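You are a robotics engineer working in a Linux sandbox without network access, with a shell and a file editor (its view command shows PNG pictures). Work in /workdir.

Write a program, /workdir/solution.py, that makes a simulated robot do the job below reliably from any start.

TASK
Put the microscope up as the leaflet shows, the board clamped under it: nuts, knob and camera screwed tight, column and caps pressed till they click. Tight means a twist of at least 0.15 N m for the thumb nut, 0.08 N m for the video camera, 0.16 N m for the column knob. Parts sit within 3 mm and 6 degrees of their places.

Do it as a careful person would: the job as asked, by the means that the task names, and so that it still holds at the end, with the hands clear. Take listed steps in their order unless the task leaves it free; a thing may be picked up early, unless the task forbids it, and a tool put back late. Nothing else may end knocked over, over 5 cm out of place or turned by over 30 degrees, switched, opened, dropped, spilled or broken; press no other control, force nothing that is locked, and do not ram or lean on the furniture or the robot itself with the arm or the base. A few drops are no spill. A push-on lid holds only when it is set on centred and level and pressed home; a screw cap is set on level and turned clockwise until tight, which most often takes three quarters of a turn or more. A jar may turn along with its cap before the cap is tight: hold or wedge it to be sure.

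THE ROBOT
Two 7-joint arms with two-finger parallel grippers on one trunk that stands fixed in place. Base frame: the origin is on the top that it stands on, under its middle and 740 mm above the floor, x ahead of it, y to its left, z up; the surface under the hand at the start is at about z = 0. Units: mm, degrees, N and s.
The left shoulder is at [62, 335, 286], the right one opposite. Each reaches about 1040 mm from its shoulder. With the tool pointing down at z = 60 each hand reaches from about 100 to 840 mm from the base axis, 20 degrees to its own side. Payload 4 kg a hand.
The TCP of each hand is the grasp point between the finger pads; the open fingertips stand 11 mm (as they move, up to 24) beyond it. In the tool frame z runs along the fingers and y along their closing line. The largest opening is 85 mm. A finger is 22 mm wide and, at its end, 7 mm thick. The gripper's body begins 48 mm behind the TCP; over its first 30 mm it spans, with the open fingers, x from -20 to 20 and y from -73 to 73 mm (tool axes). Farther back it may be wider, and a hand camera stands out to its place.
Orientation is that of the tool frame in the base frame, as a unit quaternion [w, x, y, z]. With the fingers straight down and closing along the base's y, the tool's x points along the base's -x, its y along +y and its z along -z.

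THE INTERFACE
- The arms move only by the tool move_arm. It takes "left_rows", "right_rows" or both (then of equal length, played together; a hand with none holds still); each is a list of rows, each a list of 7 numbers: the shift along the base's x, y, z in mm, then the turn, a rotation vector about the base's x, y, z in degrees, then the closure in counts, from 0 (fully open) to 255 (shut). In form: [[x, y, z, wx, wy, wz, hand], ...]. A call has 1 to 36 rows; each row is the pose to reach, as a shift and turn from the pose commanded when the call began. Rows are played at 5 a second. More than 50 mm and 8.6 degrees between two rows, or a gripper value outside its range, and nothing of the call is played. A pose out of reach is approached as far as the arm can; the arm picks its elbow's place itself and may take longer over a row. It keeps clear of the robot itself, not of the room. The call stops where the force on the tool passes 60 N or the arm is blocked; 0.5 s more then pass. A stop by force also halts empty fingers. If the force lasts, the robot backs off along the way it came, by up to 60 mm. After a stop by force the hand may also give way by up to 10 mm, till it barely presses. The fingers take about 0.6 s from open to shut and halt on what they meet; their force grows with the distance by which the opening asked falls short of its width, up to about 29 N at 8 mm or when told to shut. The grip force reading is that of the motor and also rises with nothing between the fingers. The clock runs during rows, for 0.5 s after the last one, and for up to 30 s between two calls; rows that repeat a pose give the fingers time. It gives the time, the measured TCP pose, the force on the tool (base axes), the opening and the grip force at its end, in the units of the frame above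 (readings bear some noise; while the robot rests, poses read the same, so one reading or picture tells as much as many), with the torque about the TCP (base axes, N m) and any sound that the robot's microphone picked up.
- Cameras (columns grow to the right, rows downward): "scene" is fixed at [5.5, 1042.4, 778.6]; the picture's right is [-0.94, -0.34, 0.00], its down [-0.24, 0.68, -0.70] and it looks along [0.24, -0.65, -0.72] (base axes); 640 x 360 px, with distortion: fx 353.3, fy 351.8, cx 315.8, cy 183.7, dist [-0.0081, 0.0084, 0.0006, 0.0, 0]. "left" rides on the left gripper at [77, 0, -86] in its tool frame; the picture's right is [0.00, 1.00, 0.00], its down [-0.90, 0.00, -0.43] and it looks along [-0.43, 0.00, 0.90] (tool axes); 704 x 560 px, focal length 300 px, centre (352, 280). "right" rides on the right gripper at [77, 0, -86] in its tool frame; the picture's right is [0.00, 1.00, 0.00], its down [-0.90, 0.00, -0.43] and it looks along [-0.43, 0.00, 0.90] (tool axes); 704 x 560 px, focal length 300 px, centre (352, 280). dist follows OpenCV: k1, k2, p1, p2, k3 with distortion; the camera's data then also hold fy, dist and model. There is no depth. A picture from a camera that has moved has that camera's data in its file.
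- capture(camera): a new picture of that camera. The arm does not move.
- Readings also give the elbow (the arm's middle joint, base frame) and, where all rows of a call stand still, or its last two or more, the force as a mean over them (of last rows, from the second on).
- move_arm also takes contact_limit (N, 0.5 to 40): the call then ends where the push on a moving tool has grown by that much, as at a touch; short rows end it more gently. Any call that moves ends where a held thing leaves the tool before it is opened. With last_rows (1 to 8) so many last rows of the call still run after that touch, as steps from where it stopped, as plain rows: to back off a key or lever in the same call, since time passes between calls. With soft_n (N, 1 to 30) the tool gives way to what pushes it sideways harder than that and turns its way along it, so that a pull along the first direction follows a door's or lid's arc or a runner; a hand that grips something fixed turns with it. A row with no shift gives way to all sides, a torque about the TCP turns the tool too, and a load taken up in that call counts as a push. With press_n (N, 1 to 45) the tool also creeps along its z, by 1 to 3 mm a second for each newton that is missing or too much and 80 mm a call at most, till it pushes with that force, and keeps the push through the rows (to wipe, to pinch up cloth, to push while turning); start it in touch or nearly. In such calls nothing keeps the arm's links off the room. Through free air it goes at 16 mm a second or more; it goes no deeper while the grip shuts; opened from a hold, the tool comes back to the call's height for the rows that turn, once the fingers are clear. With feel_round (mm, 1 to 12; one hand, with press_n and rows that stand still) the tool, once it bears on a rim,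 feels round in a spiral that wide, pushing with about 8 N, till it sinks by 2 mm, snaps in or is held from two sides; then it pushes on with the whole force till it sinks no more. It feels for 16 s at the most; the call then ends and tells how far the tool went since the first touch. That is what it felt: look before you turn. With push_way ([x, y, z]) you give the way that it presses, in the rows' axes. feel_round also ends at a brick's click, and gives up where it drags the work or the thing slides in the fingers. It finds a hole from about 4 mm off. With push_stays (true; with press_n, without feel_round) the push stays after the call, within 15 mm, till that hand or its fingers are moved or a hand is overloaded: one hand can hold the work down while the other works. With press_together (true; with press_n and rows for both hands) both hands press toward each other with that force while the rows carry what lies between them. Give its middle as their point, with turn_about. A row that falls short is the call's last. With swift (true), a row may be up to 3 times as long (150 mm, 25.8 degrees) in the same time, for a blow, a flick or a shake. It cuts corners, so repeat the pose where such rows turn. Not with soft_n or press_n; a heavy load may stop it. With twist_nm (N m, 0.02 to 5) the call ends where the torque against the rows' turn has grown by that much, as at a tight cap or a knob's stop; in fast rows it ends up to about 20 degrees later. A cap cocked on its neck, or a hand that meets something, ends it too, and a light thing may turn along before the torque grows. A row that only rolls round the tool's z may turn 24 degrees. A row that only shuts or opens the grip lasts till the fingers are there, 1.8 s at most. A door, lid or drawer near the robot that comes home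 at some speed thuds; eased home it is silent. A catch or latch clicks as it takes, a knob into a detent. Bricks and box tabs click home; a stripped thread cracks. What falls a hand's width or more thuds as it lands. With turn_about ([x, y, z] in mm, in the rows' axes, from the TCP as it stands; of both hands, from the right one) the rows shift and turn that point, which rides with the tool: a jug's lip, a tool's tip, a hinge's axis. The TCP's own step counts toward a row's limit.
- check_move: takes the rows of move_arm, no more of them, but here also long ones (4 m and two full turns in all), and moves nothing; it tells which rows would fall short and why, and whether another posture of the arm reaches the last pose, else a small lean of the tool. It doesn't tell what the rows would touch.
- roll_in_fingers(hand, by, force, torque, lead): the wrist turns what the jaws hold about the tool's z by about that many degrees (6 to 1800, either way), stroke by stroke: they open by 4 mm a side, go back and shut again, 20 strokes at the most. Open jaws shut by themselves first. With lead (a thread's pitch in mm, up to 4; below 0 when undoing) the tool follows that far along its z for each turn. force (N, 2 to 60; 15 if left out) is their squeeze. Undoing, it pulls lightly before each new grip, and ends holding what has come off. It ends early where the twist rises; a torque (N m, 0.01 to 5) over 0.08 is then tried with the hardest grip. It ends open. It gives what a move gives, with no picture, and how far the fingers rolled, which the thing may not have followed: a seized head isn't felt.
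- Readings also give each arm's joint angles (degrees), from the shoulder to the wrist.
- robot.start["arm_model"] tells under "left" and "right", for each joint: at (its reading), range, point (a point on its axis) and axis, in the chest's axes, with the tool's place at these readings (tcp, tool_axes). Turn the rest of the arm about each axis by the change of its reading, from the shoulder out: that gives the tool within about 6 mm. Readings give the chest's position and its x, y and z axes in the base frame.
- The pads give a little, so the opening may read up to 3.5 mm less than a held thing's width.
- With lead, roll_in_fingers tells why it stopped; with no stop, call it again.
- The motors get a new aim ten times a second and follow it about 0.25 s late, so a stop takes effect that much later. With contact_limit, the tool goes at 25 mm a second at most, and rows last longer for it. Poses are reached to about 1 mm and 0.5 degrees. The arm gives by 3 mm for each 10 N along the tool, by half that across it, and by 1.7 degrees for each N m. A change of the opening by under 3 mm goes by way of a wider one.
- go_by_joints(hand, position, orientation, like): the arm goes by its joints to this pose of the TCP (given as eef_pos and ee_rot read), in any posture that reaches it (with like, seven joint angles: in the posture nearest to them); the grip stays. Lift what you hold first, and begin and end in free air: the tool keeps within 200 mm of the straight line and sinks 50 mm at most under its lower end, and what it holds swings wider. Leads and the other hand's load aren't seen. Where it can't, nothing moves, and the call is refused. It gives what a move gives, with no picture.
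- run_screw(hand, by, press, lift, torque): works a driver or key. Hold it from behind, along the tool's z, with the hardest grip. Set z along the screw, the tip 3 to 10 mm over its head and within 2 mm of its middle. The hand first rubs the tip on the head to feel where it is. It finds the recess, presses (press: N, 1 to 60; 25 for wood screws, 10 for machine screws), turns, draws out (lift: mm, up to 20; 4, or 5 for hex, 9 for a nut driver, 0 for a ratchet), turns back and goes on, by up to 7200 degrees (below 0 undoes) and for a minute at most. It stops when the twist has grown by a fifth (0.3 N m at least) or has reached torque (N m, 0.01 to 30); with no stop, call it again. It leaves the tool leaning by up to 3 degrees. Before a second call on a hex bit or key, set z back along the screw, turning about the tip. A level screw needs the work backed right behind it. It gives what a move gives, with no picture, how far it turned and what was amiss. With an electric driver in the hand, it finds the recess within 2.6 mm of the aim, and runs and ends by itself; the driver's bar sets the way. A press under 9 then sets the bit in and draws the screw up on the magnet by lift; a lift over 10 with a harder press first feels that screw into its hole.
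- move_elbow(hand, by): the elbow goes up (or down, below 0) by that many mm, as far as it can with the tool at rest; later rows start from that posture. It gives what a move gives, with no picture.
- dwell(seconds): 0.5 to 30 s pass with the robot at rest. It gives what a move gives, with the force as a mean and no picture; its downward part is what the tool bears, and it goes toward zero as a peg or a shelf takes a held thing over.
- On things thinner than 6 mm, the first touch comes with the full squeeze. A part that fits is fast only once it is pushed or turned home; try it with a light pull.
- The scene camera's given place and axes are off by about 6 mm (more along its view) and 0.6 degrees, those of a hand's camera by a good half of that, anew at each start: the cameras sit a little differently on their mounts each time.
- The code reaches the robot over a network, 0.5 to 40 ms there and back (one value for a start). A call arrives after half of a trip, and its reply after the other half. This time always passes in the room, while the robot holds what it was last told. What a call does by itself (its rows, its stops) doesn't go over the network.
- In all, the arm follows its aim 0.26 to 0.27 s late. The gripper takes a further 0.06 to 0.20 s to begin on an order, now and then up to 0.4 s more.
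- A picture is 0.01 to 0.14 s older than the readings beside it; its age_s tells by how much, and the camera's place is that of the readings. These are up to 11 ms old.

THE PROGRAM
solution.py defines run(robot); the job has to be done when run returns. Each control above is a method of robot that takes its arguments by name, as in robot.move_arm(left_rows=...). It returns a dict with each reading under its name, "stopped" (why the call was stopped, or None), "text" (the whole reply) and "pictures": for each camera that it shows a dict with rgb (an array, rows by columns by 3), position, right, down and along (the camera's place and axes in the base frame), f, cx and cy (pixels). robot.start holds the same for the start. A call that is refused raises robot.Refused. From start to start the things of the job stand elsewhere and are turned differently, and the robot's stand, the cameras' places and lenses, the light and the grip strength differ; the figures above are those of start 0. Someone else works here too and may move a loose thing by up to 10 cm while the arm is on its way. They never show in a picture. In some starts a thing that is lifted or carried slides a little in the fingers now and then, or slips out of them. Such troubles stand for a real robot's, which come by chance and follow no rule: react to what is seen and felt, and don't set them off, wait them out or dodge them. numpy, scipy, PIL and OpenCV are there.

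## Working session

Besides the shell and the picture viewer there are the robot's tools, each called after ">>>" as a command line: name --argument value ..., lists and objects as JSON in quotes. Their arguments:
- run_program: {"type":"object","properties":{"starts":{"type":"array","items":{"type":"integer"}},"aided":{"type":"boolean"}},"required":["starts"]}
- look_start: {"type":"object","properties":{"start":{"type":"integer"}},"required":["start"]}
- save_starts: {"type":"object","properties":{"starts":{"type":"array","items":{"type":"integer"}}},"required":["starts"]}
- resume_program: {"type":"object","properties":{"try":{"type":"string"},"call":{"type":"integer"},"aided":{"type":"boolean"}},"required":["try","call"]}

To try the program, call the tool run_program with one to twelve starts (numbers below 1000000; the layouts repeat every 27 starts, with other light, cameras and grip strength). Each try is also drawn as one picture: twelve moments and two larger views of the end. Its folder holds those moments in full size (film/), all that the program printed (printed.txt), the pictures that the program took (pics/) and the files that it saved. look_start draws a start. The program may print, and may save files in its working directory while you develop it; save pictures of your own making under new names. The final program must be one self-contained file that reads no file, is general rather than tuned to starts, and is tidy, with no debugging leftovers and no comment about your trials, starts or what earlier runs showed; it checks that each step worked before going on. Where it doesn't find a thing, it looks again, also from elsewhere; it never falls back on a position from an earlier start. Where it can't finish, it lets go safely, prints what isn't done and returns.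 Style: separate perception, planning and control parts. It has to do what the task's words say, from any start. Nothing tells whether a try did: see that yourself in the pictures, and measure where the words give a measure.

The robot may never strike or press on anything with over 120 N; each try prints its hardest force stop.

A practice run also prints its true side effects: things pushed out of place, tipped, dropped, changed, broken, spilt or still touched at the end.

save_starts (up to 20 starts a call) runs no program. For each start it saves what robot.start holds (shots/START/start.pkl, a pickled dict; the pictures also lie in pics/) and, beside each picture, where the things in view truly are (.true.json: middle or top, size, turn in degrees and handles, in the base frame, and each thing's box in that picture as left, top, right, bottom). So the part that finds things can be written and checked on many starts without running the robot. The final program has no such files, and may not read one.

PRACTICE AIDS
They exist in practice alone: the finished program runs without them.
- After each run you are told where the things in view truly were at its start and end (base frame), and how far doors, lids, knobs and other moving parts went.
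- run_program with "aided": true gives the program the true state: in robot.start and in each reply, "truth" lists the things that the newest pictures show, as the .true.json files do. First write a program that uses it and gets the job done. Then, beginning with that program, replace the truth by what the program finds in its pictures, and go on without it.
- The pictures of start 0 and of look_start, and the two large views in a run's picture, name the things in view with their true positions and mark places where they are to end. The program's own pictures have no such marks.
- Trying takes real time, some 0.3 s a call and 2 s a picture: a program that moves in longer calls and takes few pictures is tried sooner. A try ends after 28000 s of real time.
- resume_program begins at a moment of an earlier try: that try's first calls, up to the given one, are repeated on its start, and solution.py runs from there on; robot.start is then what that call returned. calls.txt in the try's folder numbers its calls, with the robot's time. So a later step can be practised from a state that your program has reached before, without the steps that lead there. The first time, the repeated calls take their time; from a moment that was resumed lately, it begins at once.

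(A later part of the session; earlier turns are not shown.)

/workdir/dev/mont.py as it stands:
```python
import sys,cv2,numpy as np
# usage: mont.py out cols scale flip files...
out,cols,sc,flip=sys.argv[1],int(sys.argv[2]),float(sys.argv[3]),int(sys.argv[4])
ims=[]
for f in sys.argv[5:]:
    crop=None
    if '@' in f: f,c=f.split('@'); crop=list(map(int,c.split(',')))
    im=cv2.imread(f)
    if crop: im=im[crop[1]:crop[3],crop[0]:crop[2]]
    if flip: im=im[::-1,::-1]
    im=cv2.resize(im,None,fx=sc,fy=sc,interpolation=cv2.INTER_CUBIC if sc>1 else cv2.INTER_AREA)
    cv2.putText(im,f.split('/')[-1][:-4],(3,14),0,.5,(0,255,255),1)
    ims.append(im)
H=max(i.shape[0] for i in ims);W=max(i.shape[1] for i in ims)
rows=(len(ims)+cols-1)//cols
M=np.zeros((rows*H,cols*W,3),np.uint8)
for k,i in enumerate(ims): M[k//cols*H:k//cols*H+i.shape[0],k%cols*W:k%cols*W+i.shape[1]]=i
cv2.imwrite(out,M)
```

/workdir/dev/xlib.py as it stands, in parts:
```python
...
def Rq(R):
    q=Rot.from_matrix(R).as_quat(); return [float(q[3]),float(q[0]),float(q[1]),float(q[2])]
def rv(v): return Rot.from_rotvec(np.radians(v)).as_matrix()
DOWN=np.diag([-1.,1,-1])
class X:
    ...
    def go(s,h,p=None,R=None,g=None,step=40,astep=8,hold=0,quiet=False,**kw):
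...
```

View /workdir/view/a.png

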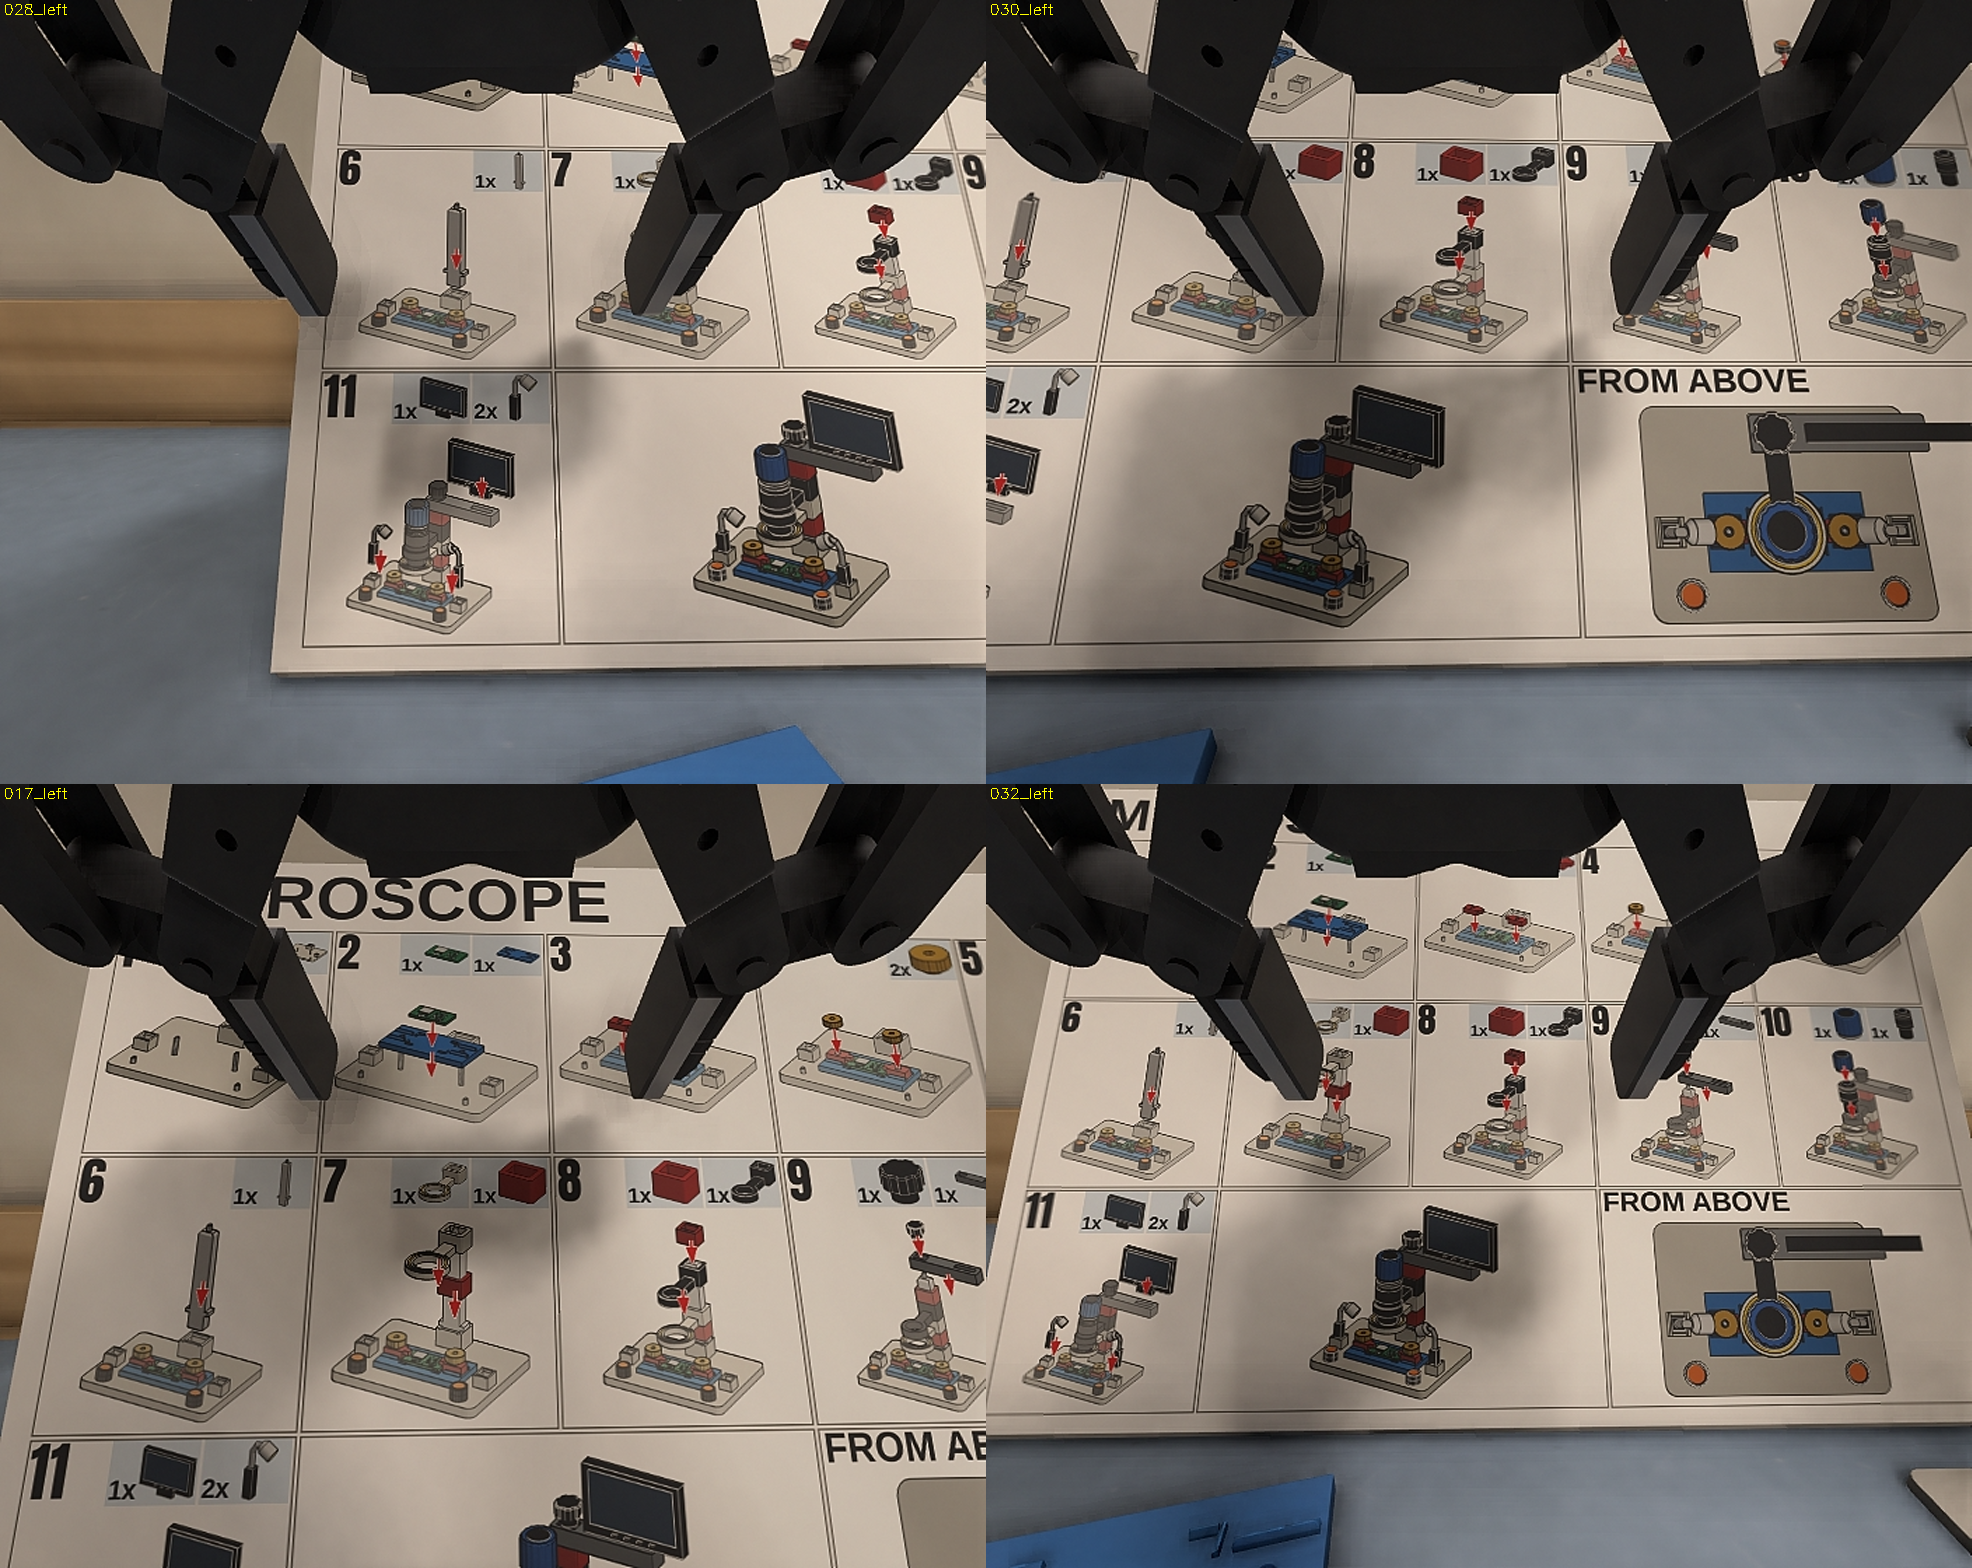

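View /workdir/view/b.png

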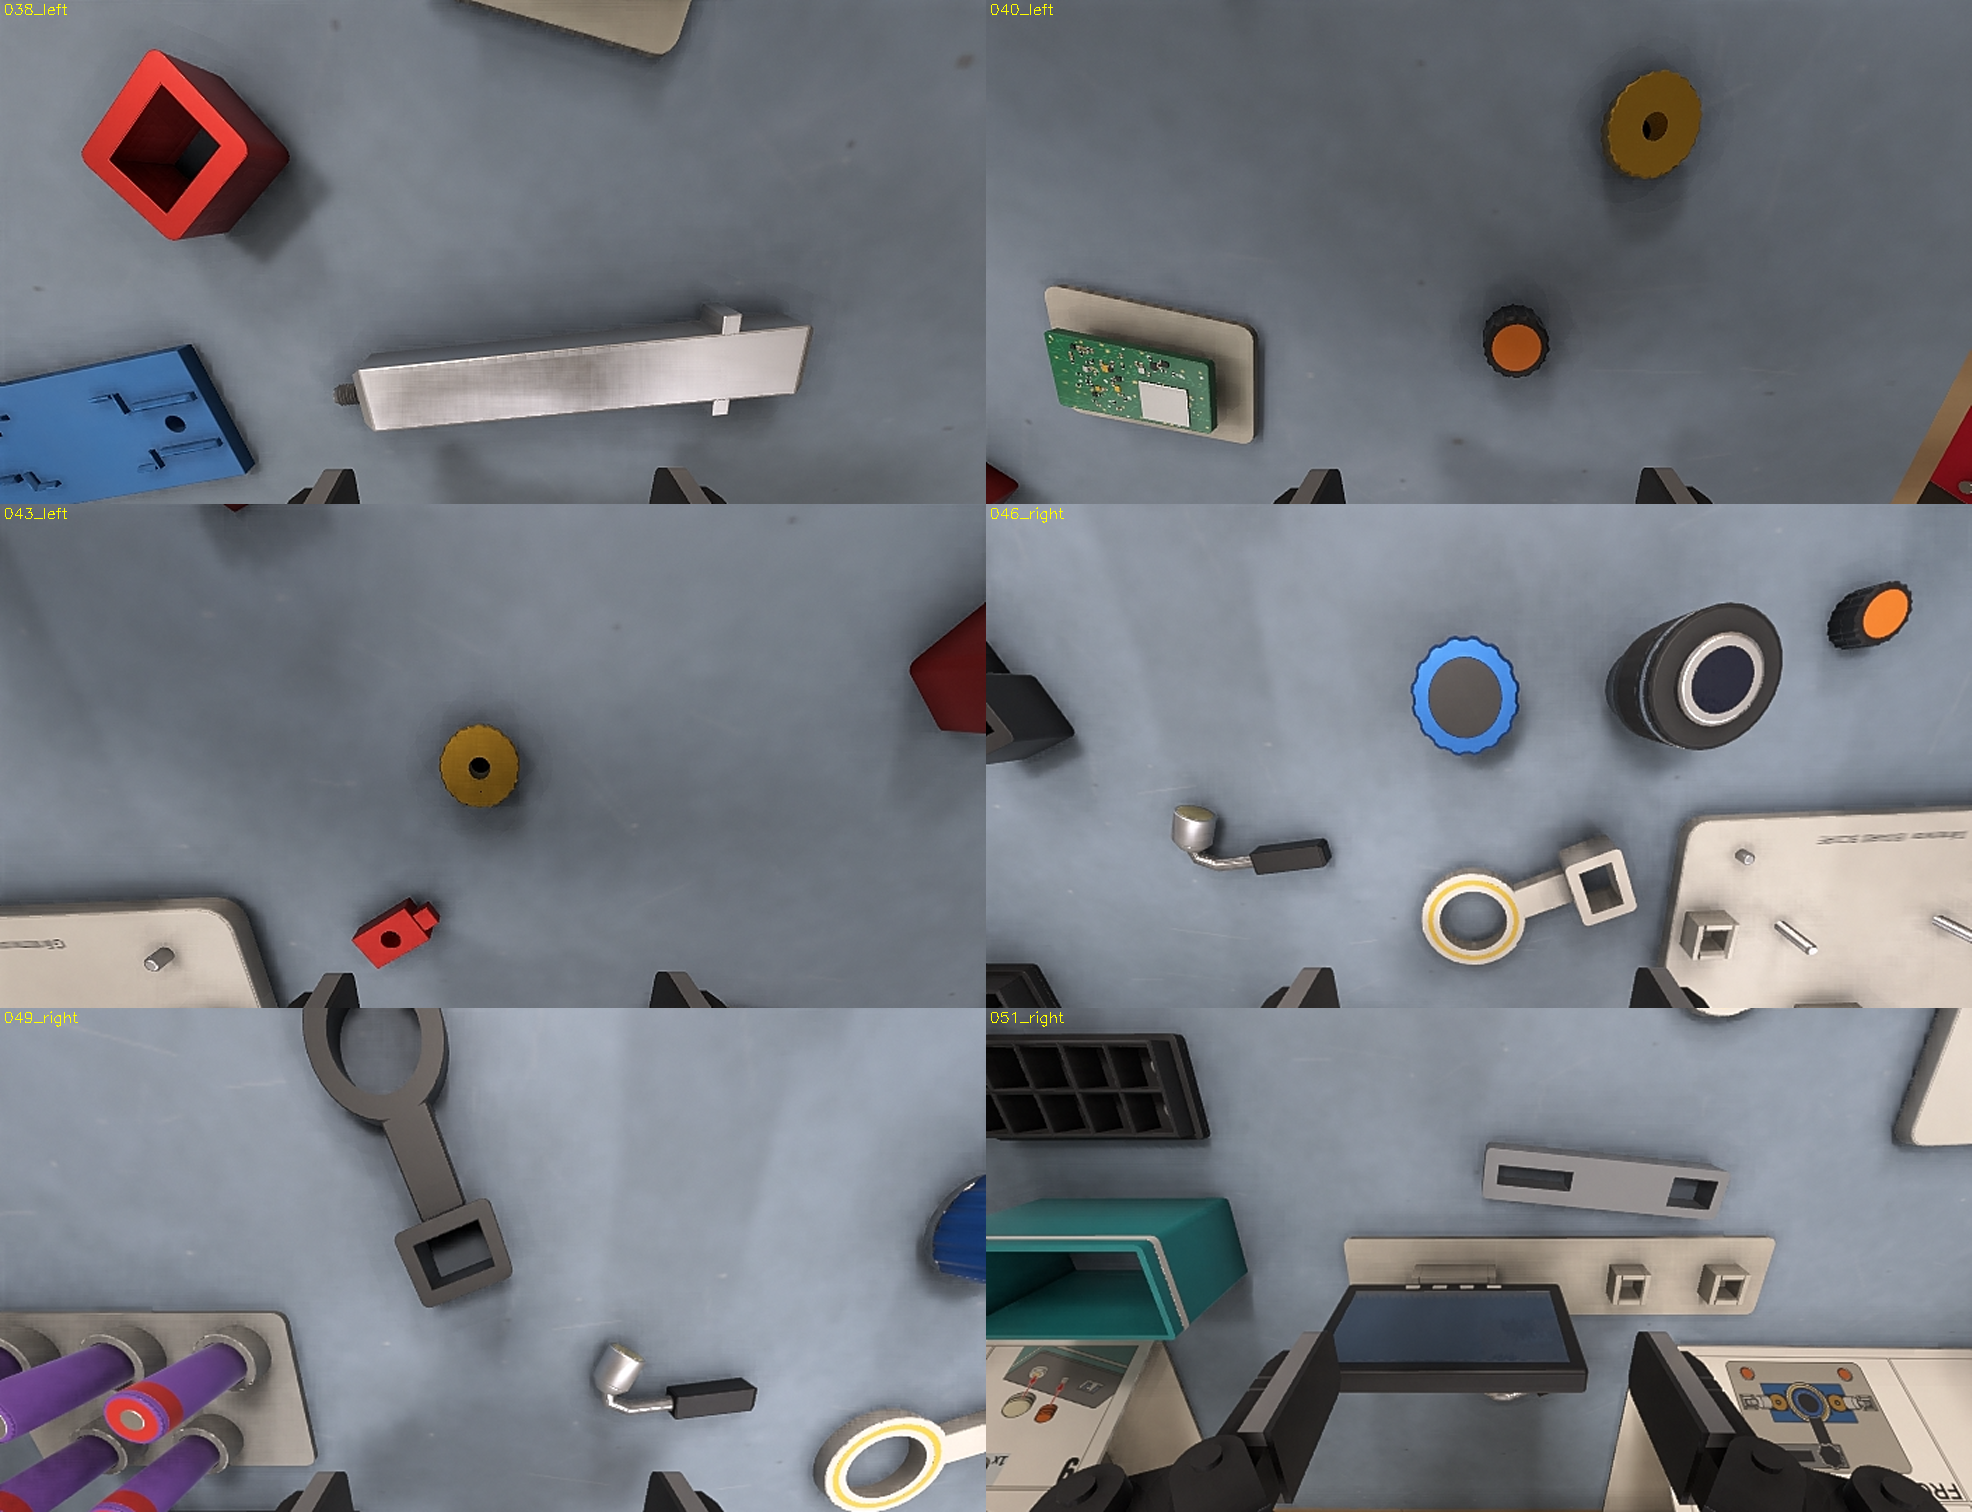

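```bash
cd /workdir
cat > dev/kin0.py <<'E'
import pickle,numpy as np,re
from scipy.spatial.transform import Rotation as Rot
np.set_printoptions(precision=4,suppress=True,linewidth=150)
for s in (0,1,5):
  d=pickle.load(open(f'shots/{s}/start.pkl','rb'))
  for h in('left','right'):
    m=d['arm_model'][h]; c=np.array(d['chest position'])
    P=np.array(m['point'])+c;A=np.array(m['axis']);A/=np.linalg.norm(A,axis=1)[:,None]
    R=np.eye(3);t=np.zeros(3);P0=[];A0=[]
    for i in range(7):
        P0.append(R@P[i]+t);A0.append(R@A[i])
        Ri=Rot.from_rotvec(A[i]*np.radians(-m['at'][i])).as_matrix()
        t=t+R@(P[i]-Ri@P[i]);R=R@Ri
    print(s,h);print(np.hstack([np.round(P0,1),np.round(A0,3)]) if s==0 else '');print(R@(np.array(m['tcp'])+c)+t,(R@np.array(m['tool_axes']).T).round(3).tolist())
E
python3 dev/kin0.py; grep -h "stop stopped" runs/004_start0/printed.txt | cut -c180-; python3 -c "
import mujoco;print(mujoco.__version__)"
```

```text
0 left
[[  60.1  329.6  157.6    0.     0.    -1. ]
 [  60.1  335.   285.9   -0.     1.     0. ]
 [  60.1  341.4  496.3   -0.     0.     1. ]
 [  60.   335.   706.7   -0.     1.    -0. ]
 [  60.   328.6  915.1   -0.     0.     1. ]
 [  60.   328.5 1021.1   -0.     1.    -0. ]
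 [  60.   328.3 1188.6   -0.     0.     1. ]]
[  59.9754  328.2735 1330.5709] [[-1.0, 0.0, -0.0], [-0.0, -1.0, 0.0], [-0.0, 0.0, 1.0]]
0 right
[[  60.1 -330.4  157.6    0.     0.     1. ]
 [  60.1 -335.7  285.9   -0.     1.     0. ]
 [  60.1 -342.2  496.3    0.    -0.    -1. ]
 [  60.1 -335.8  706.7   -0.     1.    -0. ]
 [  60.1 -329.4  915.1   -0.     0.    -1. ]
 [  60.1 -329.2 1021.    -0.     1.    -0. ]
 [  60.1 -329.  1188.4   -0.     0.    -1. ]]
[  60.0469 -329.0148 1330.5081] [[-1.0, 0.0, 0.0], [-0.0, -1.0, -0.0], [0.0, -0.0, 1.0]]
1 left

[  59.8343  328.4438 1330.6063] [[-1.0, 0.0, -0.0], [-0.0, -1.0, -0.0], [-0.0, -0.0, 1.0]]
1 right

[  59.9093 -328.7396 1330.5579] [[-1.0, -0.0, 0.0], [0.0, -1.0, -0.0], [0.0, -0.0, 1.0]]
5 left

[  59.8253  328.7518 1330.5197] [[-1.0, 0.0, -0.0], [-0.0, -1.0, -0.0], [-0.0, -0.0, 1.0]]
5 right

[  59.8226 -328.4508 1330.5853] [[-1.0, 0.0, -0.0], [-0.0, -1.0, 0.0], [-0.0, 0.0, 1.0]]
topped in row 3 (left hand): the force on the tool passed its limit at 65 N (the readings are from after the stop); the commanded pose is now the measured one pics [] t 22.7 wall 1.99
3.10.0
```

```bash
cd /workdir; cat >> dev/xlib.py <<'E'
SIDE={'left':1.,'right':-1.}
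def rz(a):
    a=np.radians(a);c,s=np.cos(a),np.sin(a);return np.array([[c,-s,0],[s,c,0],[0,0,1]])
def ry(a):
    a=np.radians(a);c,s=np.cos(a),np.sin(a);return np.array([[c,0,s],[0,1,0],[-s,0,c]])
def fk(h,q):
    s=SIDE[h];p=np.array([60,330*s,285.9]);R=rz(-s*q[0])@ry(q[1]);p=p+R@[0,11.6*s,420.8]
    R=R@rz(s*q[2])@ry(q[3]);p=p+R@[0,-12.9*s,314.4];R=R@rz(s*q[4])@ry(q[5])@rz(s*q[6]+180)
    return p+R[:,2]*309.5,R
def wrap(a): return (a+180)%360-180
def ik(h,p,R):
    s=SIDE[h];w=np.array(p)-R[:,2]*309.5-[60,330*s,285.9];D=np.linalg.norm(w)
    c=(D*D-420.8**2-314.4**2)/(2*420.8*314.4)
    if abs(c)>1: return []
    q4=np.arccos(c);az=np.degrees(np.arctan2(w[1],w[0]))
    q2=np.arctan2(np.hypot(w[0],w[1]),w[2])-np.arctan2(314.4*np.sin(q4),420.8+314.4*c)
    q2,q4=np.degrees([q2,q4]);M=(rz(az)@ry(q2+q4)).T@R@rz(180);out=[]
    for f in(1,-1):
        q6=f*np.degrees(np.arccos(M[2,2]));q5=np.degrees(np.arctan2(f*M[1,2],f*M[0,2]));q7=np.degrees(np.arctan2(f*M[2,1],-f*M[2,0]))
        q=[-s*az,q2,0,q4,s*q5,q6,s*q7]
        if q4<144 and abs(q6)<116 and abs(q5)<172 and abs(q7)<172: out.append([float(v) for v in q])
    return out
def joints(x,h,p,R,q=None):
    if q is None:
        c=ik(h,p,R)
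        if not c: print('no ik',p); return None
        q=min(c,key=lambda v:np.abs(np.array(v)-x.last[h+'_joint angles']).sum())
    t=time.time();t0=x.last['time_s'];q0=np.array(x.last[h+'_joint angles'])
    try: r=x.r.go_by_joints(hand=h,position=[float(v) for v in p],orientation=Rq(R),like=q)
    except x.r.Refused as e: print('refused',e); return None
    x.last=r;x.p[h]=np.array(p,float);x.R[h]=R
    print('J',h,np.round(p,0),'err',(np.array(r[h+'_eef_pos'])-p).round(2),'like',np.round(q,0),'q',r[h+'_joint angles'],'dqmax %.0f'%np.abs(q0-q).max(),'fkerr',(fk(h,r[h+'_joint angles'])[0]-r[h+'_eef_pos']).round(1),'dt %.1f wall %.1f'%(r['time_s']-t0,time.time()-t),r['stopped'])
    return r
def extra(r):
    return [l for l in r['text'].split('\n') if not l.startswith(('time_s','left_','right_','chest'))]
E
cat dev/xlib.py > solution.py; cat >> solution.py <<'E'
def run(robot):
    import os
    print('wall',time.time(),os.cpu_count(),os.getcwd())
    t=time.time();a=np.random.rand(300,300)
    for i in range(2000): (a*a).sum()
    print('bench',time.time()-t)
    x=X(robot)
    r=joints(x,'right',[200,-700,400],rz(-70)@DOWN); print(extra(r))
    r=joints(x,'left',[400,330,400],DOWN); print(extra(r))
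    r=joints(x,'left',[400,0,380],rz(80)@DOWN)
    r=joints(x,'left',[400,0,380],rz(-160)@DOWN)
    r=joints(x,'left',[410,0,380],rz(-160)@DOWN)
    r=joints(x,'left',[400,0,380],DOWN)
    t=time.time();r=robot.check_move(left_rows=[[0,300,0,0,0,0,0],[-250,300,0,0,0,0,0]]);print(time.time()-t,r)
    t=time.time();r=robot.check_move(left_rows=[[0,100,0,0,0,0,0]]);print(time.time()-t,r)
    t=time.time();r=robot.check_move(left_rows=[[-330,0,0,0,0,0,0],[-330,0,-360,0,0,0,0]]);print(time.time()-t,r)
    x.go('left',[400,0,330],DOWN)
    for k in range(3): x.go('left')
    for k in range(1,5): x.go('left',None,rv([12*k,0,0])@DOWN)
    x.go('left',hold=5)
    x.go('left',None,DOWN)
    x.go('left',hold=5)
    for k in range(1,4): x.go('left',None,rv([0,0,40*k])@DOWN,astep=23)
    x.go('left',None,DOWN,astep=23)
    x.go('left',[400,600,330],step=49)
    for g in (60,120,180,210,230,255): x.go('left',g=g)
    x.go('left',[400,0,330],rz(-60)@DOWN,step=140,astep=25,swift=True)
    x.go('left')
    for d in (.2,.4,.6,1): x.go('left',[400+d,0,330])
    print('wall',time.time())
E
python3 -c "
import numpy as np,time
t=time.time();a=np.random.rand(300,300)
for i in range(2000): (a*a).sum()
print(time.time()-t)"
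```

```text
0.08258533477783203
```

>>> run_program --starts '[2,6,8,10]'

```text
start 2: the program crashed; ended at 0 s after 0 calls; force stops 0; side effects: none; picture: runs/005_start2/film.png
truly, at the start (base frame, mm): microscope foot middle [266.0, -186.0, 20.0], turned -92.0 degrees; stage plate middle [263.0, 34.0, 6.0], turned -92.0 degrees; logic board middle [222.0, 163.0, 15.0], turned -90.0 degrees; board clamp middle [102.0, 7.0, 5.0], turned -34.0 degrees; column spacer middle [477.0, 214.0, 12.0], turned 135.0 degrees; board clamp middle [77.0, 57.0, 5.0], turned -83.0 degrees; column spacer middle [555.0, 102.0, 12.0], turned 132.0 degrees; ring light middle [207.0, -364.0, 12.0], turned 116.0 degrees; lens arm middle [380.0, -425.0, 15.0], turned -150.0 degrees; zoom lens middle [102.0, -494.0, 38.0], turned 23.0 degrees; screen bracket middle [412.0, -137.0, 10.0], turned -96.0 degrees; small screen middle [477.0, -510.0, 55.0], turned -90.0 degrees; side lamp middle [482.0, -90.0, 8.0], turned 63.0 degrees; thumb nut middle [391.0, 142.0, 7.0], turned 76.0 degrees; dimmer cap middle [329.0, 112.0, 8.0], turned -128.0 degrees; thumb nut middle [440.0, 279.0, 7.0], turned -113.0 degrees
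truly, at the end (base frame, mm): microscope foot middle [266.0, -186.0, 20.0], turned -92.0 degrees; stage plate middle [263.0, 34.0, 6.0], turned -92.0 degrees; logic board middle [222.0, 163.0, 15.0], turned -90.0 degrees; board clamp middle [102.0, 7.0, 5.0], turned -34.0 degrees; column spacer middle [477.0, 214.0, 12.0], turned 135.0 degrees; board clamp middle [77.0, 57.0, 5.0], turned -83.0 degrees; column spacer middle [555.0, 102.0, 12.0], turned 132.0 degrees; ring light middle [207.0, -364.0, 12.0], turned 116.0 degrees; lens arm middle [380.0, -425.0, 15.0], turned -150.0 degrees; zoom lens middle [102.0, -494.0, 38.0], turned 23.0 degrees; screen bracket middle [412.0, -137.0, 10.0], turned -96.0 degrees; small screen middle [477.0, -510.0, 55.0], turned -90.0 degrees; side lamp middle [482.0, -90.0, 8.0], turned 63.0 degrees; thumb nut middle [391.0, 142.0, 7.0], turned 76.0 degrees; dimmer cap middle [329.0, 112.0, 8.0], turned -128.0 degrees; thumb nut middle [440.0, 279.0, 7.0], turned -113.0 degrees
wall 1797940409.5967112 2 /workdir/runs/005_start2
bench 0.07577896118164062
no ik [200, -700, 400]
Traceback (most recent call last):
  File "solution.py", line 74, in run
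    r=joints(x,'right',[200,-700,400],rz(-70)@DOWN); print(extra(r))
                                                           ~~~~~^^^
  File "solution.py", line 66, in extra
    return [l for l in r['text'].split('\n') if not l.startswith(('time_s','left_','right_','chest'))]
                       ~^^^^^^^^
TypeError: 'NoneType' object is not subscriptable

start 6: the program crashed; ended at 0 s after 0 calls; force stops 0; side effects: none; picture: runs/005_start6/film.png
truly, at the start (base frame, mm): microscope foot middle [202.0, -75.0, 20.0], turned -129.0 degrees; stage plate middle [208.0, 124.0, 6.0], turned 173.0 degrees; logic board middle [265.0, 214.0, 15.0], turned -96.0 degrees; board clamp middle [456.0, -91.0, 5.0], turned 61.0 degrees; column spacer middle [80.0, 194.0, 12.0], turned 65.0 degrees; board clamp middle [454.0, -24.0, 5.0], turned 43.0 degrees; column spacer middle [244.0, 369.0, 12.0], turned -84.0 degrees; ring light middle [253.0, -252.0, 12.0], turned -98.0 degrees; lens arm middle [286.0, -350.0, 15.0], turned -90.0 degrees; zoom lens middle [361.0, -517.0, 38.0], turned -176.0 degrees; screen bracket middle [384.0, -329.0, 10.0], turned -89.0 degrees; small screen middle [463.0, -418.0, 55.0], turned -90.0 degrees; side lamp middle [361.0, -456.0, 8.0], turned -66.0 degrees; side lamp middle [275.0, -434.0, 8.0], turned 17.0 degrees; thumb nut middle [519.0, 332.0, 7.0], turned -68.0 degrees; dimmer cap middle [357.0, -73.0, 8.0], turned -70.0 degrees
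truly, at the end (base frame, mm): microscope foot middle [202.0, -75.0, 20.0], turned -129.0 degrees; stage plate middle [208.0, 124.0, 6.0], turned 173.0 degrees; logic board middle [265.0, 214.0, 15.0], turned -96.0 degrees; board clamp middle [456.0, -91.0, 5.0], turned 61.0 degrees; column spacer middle [80.0, 194.0, 12.0], turned 65.0 degrees; board clamp middle [454.0, -24.0, 5.0], turned 43.0 degrees; column spacer middle [244.0, 369.0, 12.0], turned -84.0 degrees; ring light middle [253.0, -252.0, 12.0], turned -98.0 degrees; lens arm middle [286.0, -350.0, 15.0], turned -90.0 degrees; zoom lens middle [361.0, -517.0, 38.0], turned -176.0 degrees; screen bracket middle [384.0, -329.0, 10.0], turned -89.0 degrees; small screen middle [463.0, -418.0, 55.0], turned -90.0 degrees; side lamp middle [361.0, -456.0, 8.0], turned -66.0 degrees; side lamp middle [275.0, -434.0, 8.0], turned 17.0 degrees; thumb nut middle [519.0, 332.0, 7.0], turned -68.0 degrees; dimmer cap middle [357.0, -73.0, 8.0], turned -70.0 degrees
wall 1797940409.9551241 2 /workdir/runs/005_start6
bench 0.06978082656860352
no ik [200, -700, 400]
Traceback (most recent call last):
  File "solution.py", line 74, in run
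    r=joints(x,'right',[200,-700,400],rz(-70)@DOWN); print(extra(r))
                                                           ~~~~~^^^
  File "solution.py", line 66, in extra
    return [l for l in r['text'].split('\n') if not l.startswith(('time_s','left_','right_','chest'))]
                       ~^^^^^^^^
TypeError: 'NoneType' object is not subscriptable

start 8: the program crashed; ended at 0 s after 0 calls; force stops 0; side effects: none; picture: runs/005_start8/film.png
truly, at the start (base frame, mm): microscope foot middle [221.0, -46.0, 20.0], turned 73.0 degrees; stage plate middle [255.0, 199.0, 6.0], turned 8.0 degrees; logic board middle [236.0, 341.0, 15.0], turned -59.0 degrees; board clamp middle [60.0, 251.0, 5.0], turned 104.0 degrees; column spacer middle [533.0, 332.0, 12.0], turned 133.0 degrees; board clamp middle [468.0, 366.0, 5.0], turned 44.0 degrees; column spacer middle [428.0, 12.0, 12.0], turned 178.0 degrees; ring light middle [283.0, -215.0, 12.0], turned -90.0 degrees; lens arm middle [287.0, -290.0, 15.0], turned -97.0 degrees; screen bracket middle [635.0, -346.0, 10.0], turned -90.0 degrees; small screen middle [475.0, -276.0, 55.0], turned -89.0 degrees; side lamp middle [175.0, -305.0, 9.0], turned 122.0 degrees; side lamp middle [382.0, -178.0, 8.0], turned 174.0 degrees; thumb nut middle [367.0, 3.0, 7.0], turned -176.0 degrees; thumb nut middle [336.0, 416.0, 7.0], turned -29.0 degrees; dimmer cap middle [382.0, 328.0, 8.0], turned 31.0 degrees
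truly, at the end (base frame, mm): microscope foot middle [221.0, -46.0, 20.0], turned 73.0 degrees; stage plate middle [255.0, 199.0, 6.0], turned 8.0 degrees; logic board middle [236.0, 341.0, 15.0], turned -59.0 degrees; board clamp middle [60.0, 251.0, 5.0], turned 104.0 degrees; column spacer middle [533.0, 332.0, 12.0], turned 133.0 degrees; board clamp middle [468.0, 366.0, 5.0], turned 44.0 degrees; column spacer middle [428.0, 12.0, 12.0], turned 178.0 degrees; ring light middle [283.0, -215.0, 12.0], turned -90.0 degrees; lens arm middle [287.0, -290.0, 15.0], turned -97.0 degrees; screen bracket middle [635.0, -346.0, 10.0], turned -90.0 degrees; small screen middle [475.0, -276.0, 55.0], turned -89.0 degrees; side lamp middle [175.0, -305.0, 9.0], turned 122.0 degrees; side lamp middle [382.0, -178.0, 8.0], turned 174.0 degrees; thumb nut middle [367.0, 3.0, 7.0], turned -176.0 degrees; thumb nut middle [336.0, 416.0, 7.0], turned -29.0 degrees; dimmer cap middle [382.0, 328.0, 8.0], turned 31.0 degrees
wall 1797940411.152625 2 /workdir/runs/005_start8
bench 0.07028532028198242
no ik [200, -700, 400]
Traceback (most recent call last):
  File "solution.py", line 74, in run
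    r=joints(x,'right',[200,-700,400],rz(-70)@DOWN); print(extra(r))
                                                           ~~~~~^^^
  File "solution.py", line 66, in extra
    return [l for l in r['text'].split('\n') if not l.startswith(('time_s','left_','right_','chest'))]
                       ~^^^^^^^^
TypeError: 'NoneType' object is not subscriptable

start 10: the program crashed; ended at 0 s after 0 calls; force stops 0; side effects: none; picture: runs/005_start10/film.png
truly, at the start (base frame, mm): microscope foot middle [286.0, -91.0, 20.0], turned -100.0 degrees; stage plate middle [266.0, 408.0, 6.0], turned 58.0 degrees; logic board middle [272.0, 238.0, 15.0], turned -75.0 degrees; board clamp middle [132.0, 32.0, 5.0], turned 104.0 degrees; column spacer middle [472.0, 182.0, 12.0], turned -82.0 degrees; board clamp middle [456.0, -23.0, 5.0], turned 27.0 degrees; column spacer middle [397.0, 394.0, 12.0], turned -31.0 degrees; ring light middle [251.0, -269.0, 12.0], turned -98.0 degrees; lens arm middle [299.0, -392.0, 15.0], turned -162.0 degrees; zoom lens middle [170.0, -372.0, 38.0], turned 44.0 degrees; screen bracket middle [126.0, -93.0, 10.0], turned 80.0 degrees; small screen middle [477.0, -410.0, 55.0], turned -90.0 degrees; side lamp middle [444.0, -95.0, 8.0], turned 68.0 degrees; side lamp middle [411.0, -354.0, 8.0], turned -142.0 degrees; thumb nut middle [121.0, 179.0, 7.0], turned 1.0 degrees; dimmer cap middle [280.0, 96.0, 8.0], turned -21.0 degrees
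truly, at the end (base frame, mm): microscope foot middle [286.0, -91.0, 20.0], turned -100.0 degrees; stage plate middle [266.0, 408.0, 6.0], turned 58.0 degrees; logic board middle [272.0, 238.0, 15.0], turned -75.0 degrees; board clamp middle [132.0, 32.0, 5.0], turned 104.0 degrees; column spacer middle [472.0, 182.0, 12.0], turned -82.0 degrees; board clamp middle [456.0, -23.0, 5.0], turned 27.0 degrees; column spacer middle [397.0, 394.0, 12.0], turned -31.0 degrees; ring light middle [251.0, -269.0, 12.0], turned -98.0 degrees; lens arm middle [299.0, -392.0, 15.0], turned -162.0 degrees; zoom lens middle [170.0, -372.0, 38.0], turned 44.0 degrees; screen bracket middle [126.0, -93.0, 10.0], turned 80.0 degrees; small screen middle [477.0, -410.0, 55.0], turned -90.0 degrees; side lamp middle [444.0, -95.0, 8.0], turned 68.0 degrees; side lamp middle [411.0, -354.0, 8.0], turned -142.0 degrees; thumb nut middle [121.0, 179.0, 7.0], turned 1.0 degrees; dimmer cap middle [280.0, 96.0, 8.0], turned -21.0 degrees
wall 1797940409.104602 2 /workdir/runs/005_start10
bench 0.07183074951171875
no ik [200, -700, 400]
Traceback (most recent call last):
  File "solution.py", line 74, in run
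    r=joints(x,'right',[200,-700,400],rz(-70)@DOWN); print(extra(r))
                                                           ~~~~~^^^
  File "solution.py", line 66, in extra
    return [l for l in r['text'].split('\n') if not l.startswith(('time_s','left_','right_','chest'))]
                       ~^^^^^^^^
TypeError: 'NoneType' object is not subscriptable
```

```bash
cd /workdir; sed -i "s/\[200,-700,400\],rz(-70)@DOWN/[200,-700,350],rz(0)@DOWN/; s/\[400,330,400\],DOWN/[400,330,400],rz(40)@DOWN/; s/x.go('left',\[400,600,330\],step=49)/x.go('left',[400,600,330],rz(80)@DOWN,step=49)/; s/rz(-60)@DOWN,step=140/rz(20)@DOWN,step=140/" solution.py
sed -i "s/^    import os$/    import os,sys; sys.stdout=open('log.txt','w',buffering=1)/" solution.py
```

```text
(no output)
```

>>> run_program --starts '[2]' --aided true

```text
start 2: the program ran to its end; ended at 63 s after 37 calls; force stops 0; side effects: none; picture: runs/006_start2/film.png
truly, at the start (base frame, mm): microscope foot middle [266.0, -186.0, 20.0], turned -92.0 degrees; stage plate middle [263.0, 34.0, 6.0], turned -92.0 degrees; logic board middle [222.0, 163.0, 15.0], turned -90.0 degrees; board clamp middle [102.0, 7.0, 5.0], turned -34.0 degrees; column spacer middle [477.0, 214.0, 12.0], turned 135.0 degrees; board clamp middle [77.0, 57.0, 5.0], turned -83.0 degrees; column spacer middle [555.0, 102.0, 12.0], turned 132.0 degrees; ring light middle [207.0, -364.0, 12.0], turned 116.0 degrees; lens arm middle [380.0, -425.0, 15.0], turned -150.0 degrees; zoom lens middle [102.0, -494.0, 38.0], turned 23.0 degrees; screen bracket middle [412.0, -137.0, 10.0], turned -96.0 degrees; small screen middle [477.0, -510.0, 55.0], turned -90.0 degrees; side lamp middle [482.0, -90.0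, 8.0], turned 63.0 degrees; thumb nut middle [391.0, 142.0, 7.0], turned 76.0 degrees; dimmer cap middle [329.0, 112.0, 8.0], turned -128.0 degrees; thumb nut middle [440.0, 279.0, 7.0], turned -113.0 degrees
truly, at the end (base frame, mm): microscope foot middle [266.0, -186.0, 20.0], turned -92.0 degrees; stage plate middle [263.0, 34.0, 6.0], turned -92.0 degrees; logic board middle [222.0, 163.0, 15.0], turned -90.0 degrees; board clamp middle [102.0, 7.0, 5.0], turned -34.0 degrees; column spacer middle [477.0, 214.0, 12.0], turned 135.0 degrees; board clamp middle [77.0, 57.0, 5.0], turned -83.0 degrees; column spacer middle [555.0, 102.0, 12.0], turned 132.0 degrees; ring light middle [207.0, -364.0, 12.0], turned 116.0 degrees; lens arm middle [380.0, -425.0, 15.0], turned -150.0 degrees; zoom lens middle [102.0, -494.0, 38.0], turned 23.0 degrees; screen bracket middle [412.0, -137.0, 10.0], turned -96.0 degrees; small screen middle [477.0, -510.0, 55.0], turned -90.0 degrees; side lamp middle [194.0, -512.0, 9.0], turned 60.0 degrees; side lamp middle [482.0, -90.0, 8.0], turned 63.0 degrees; thumb nut middle [391.0, 142.0, 7.0], turned 76.0 degrees; dimmer cap middle [329.0, 112.0, 8.0], turned -128.0 degrees
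```

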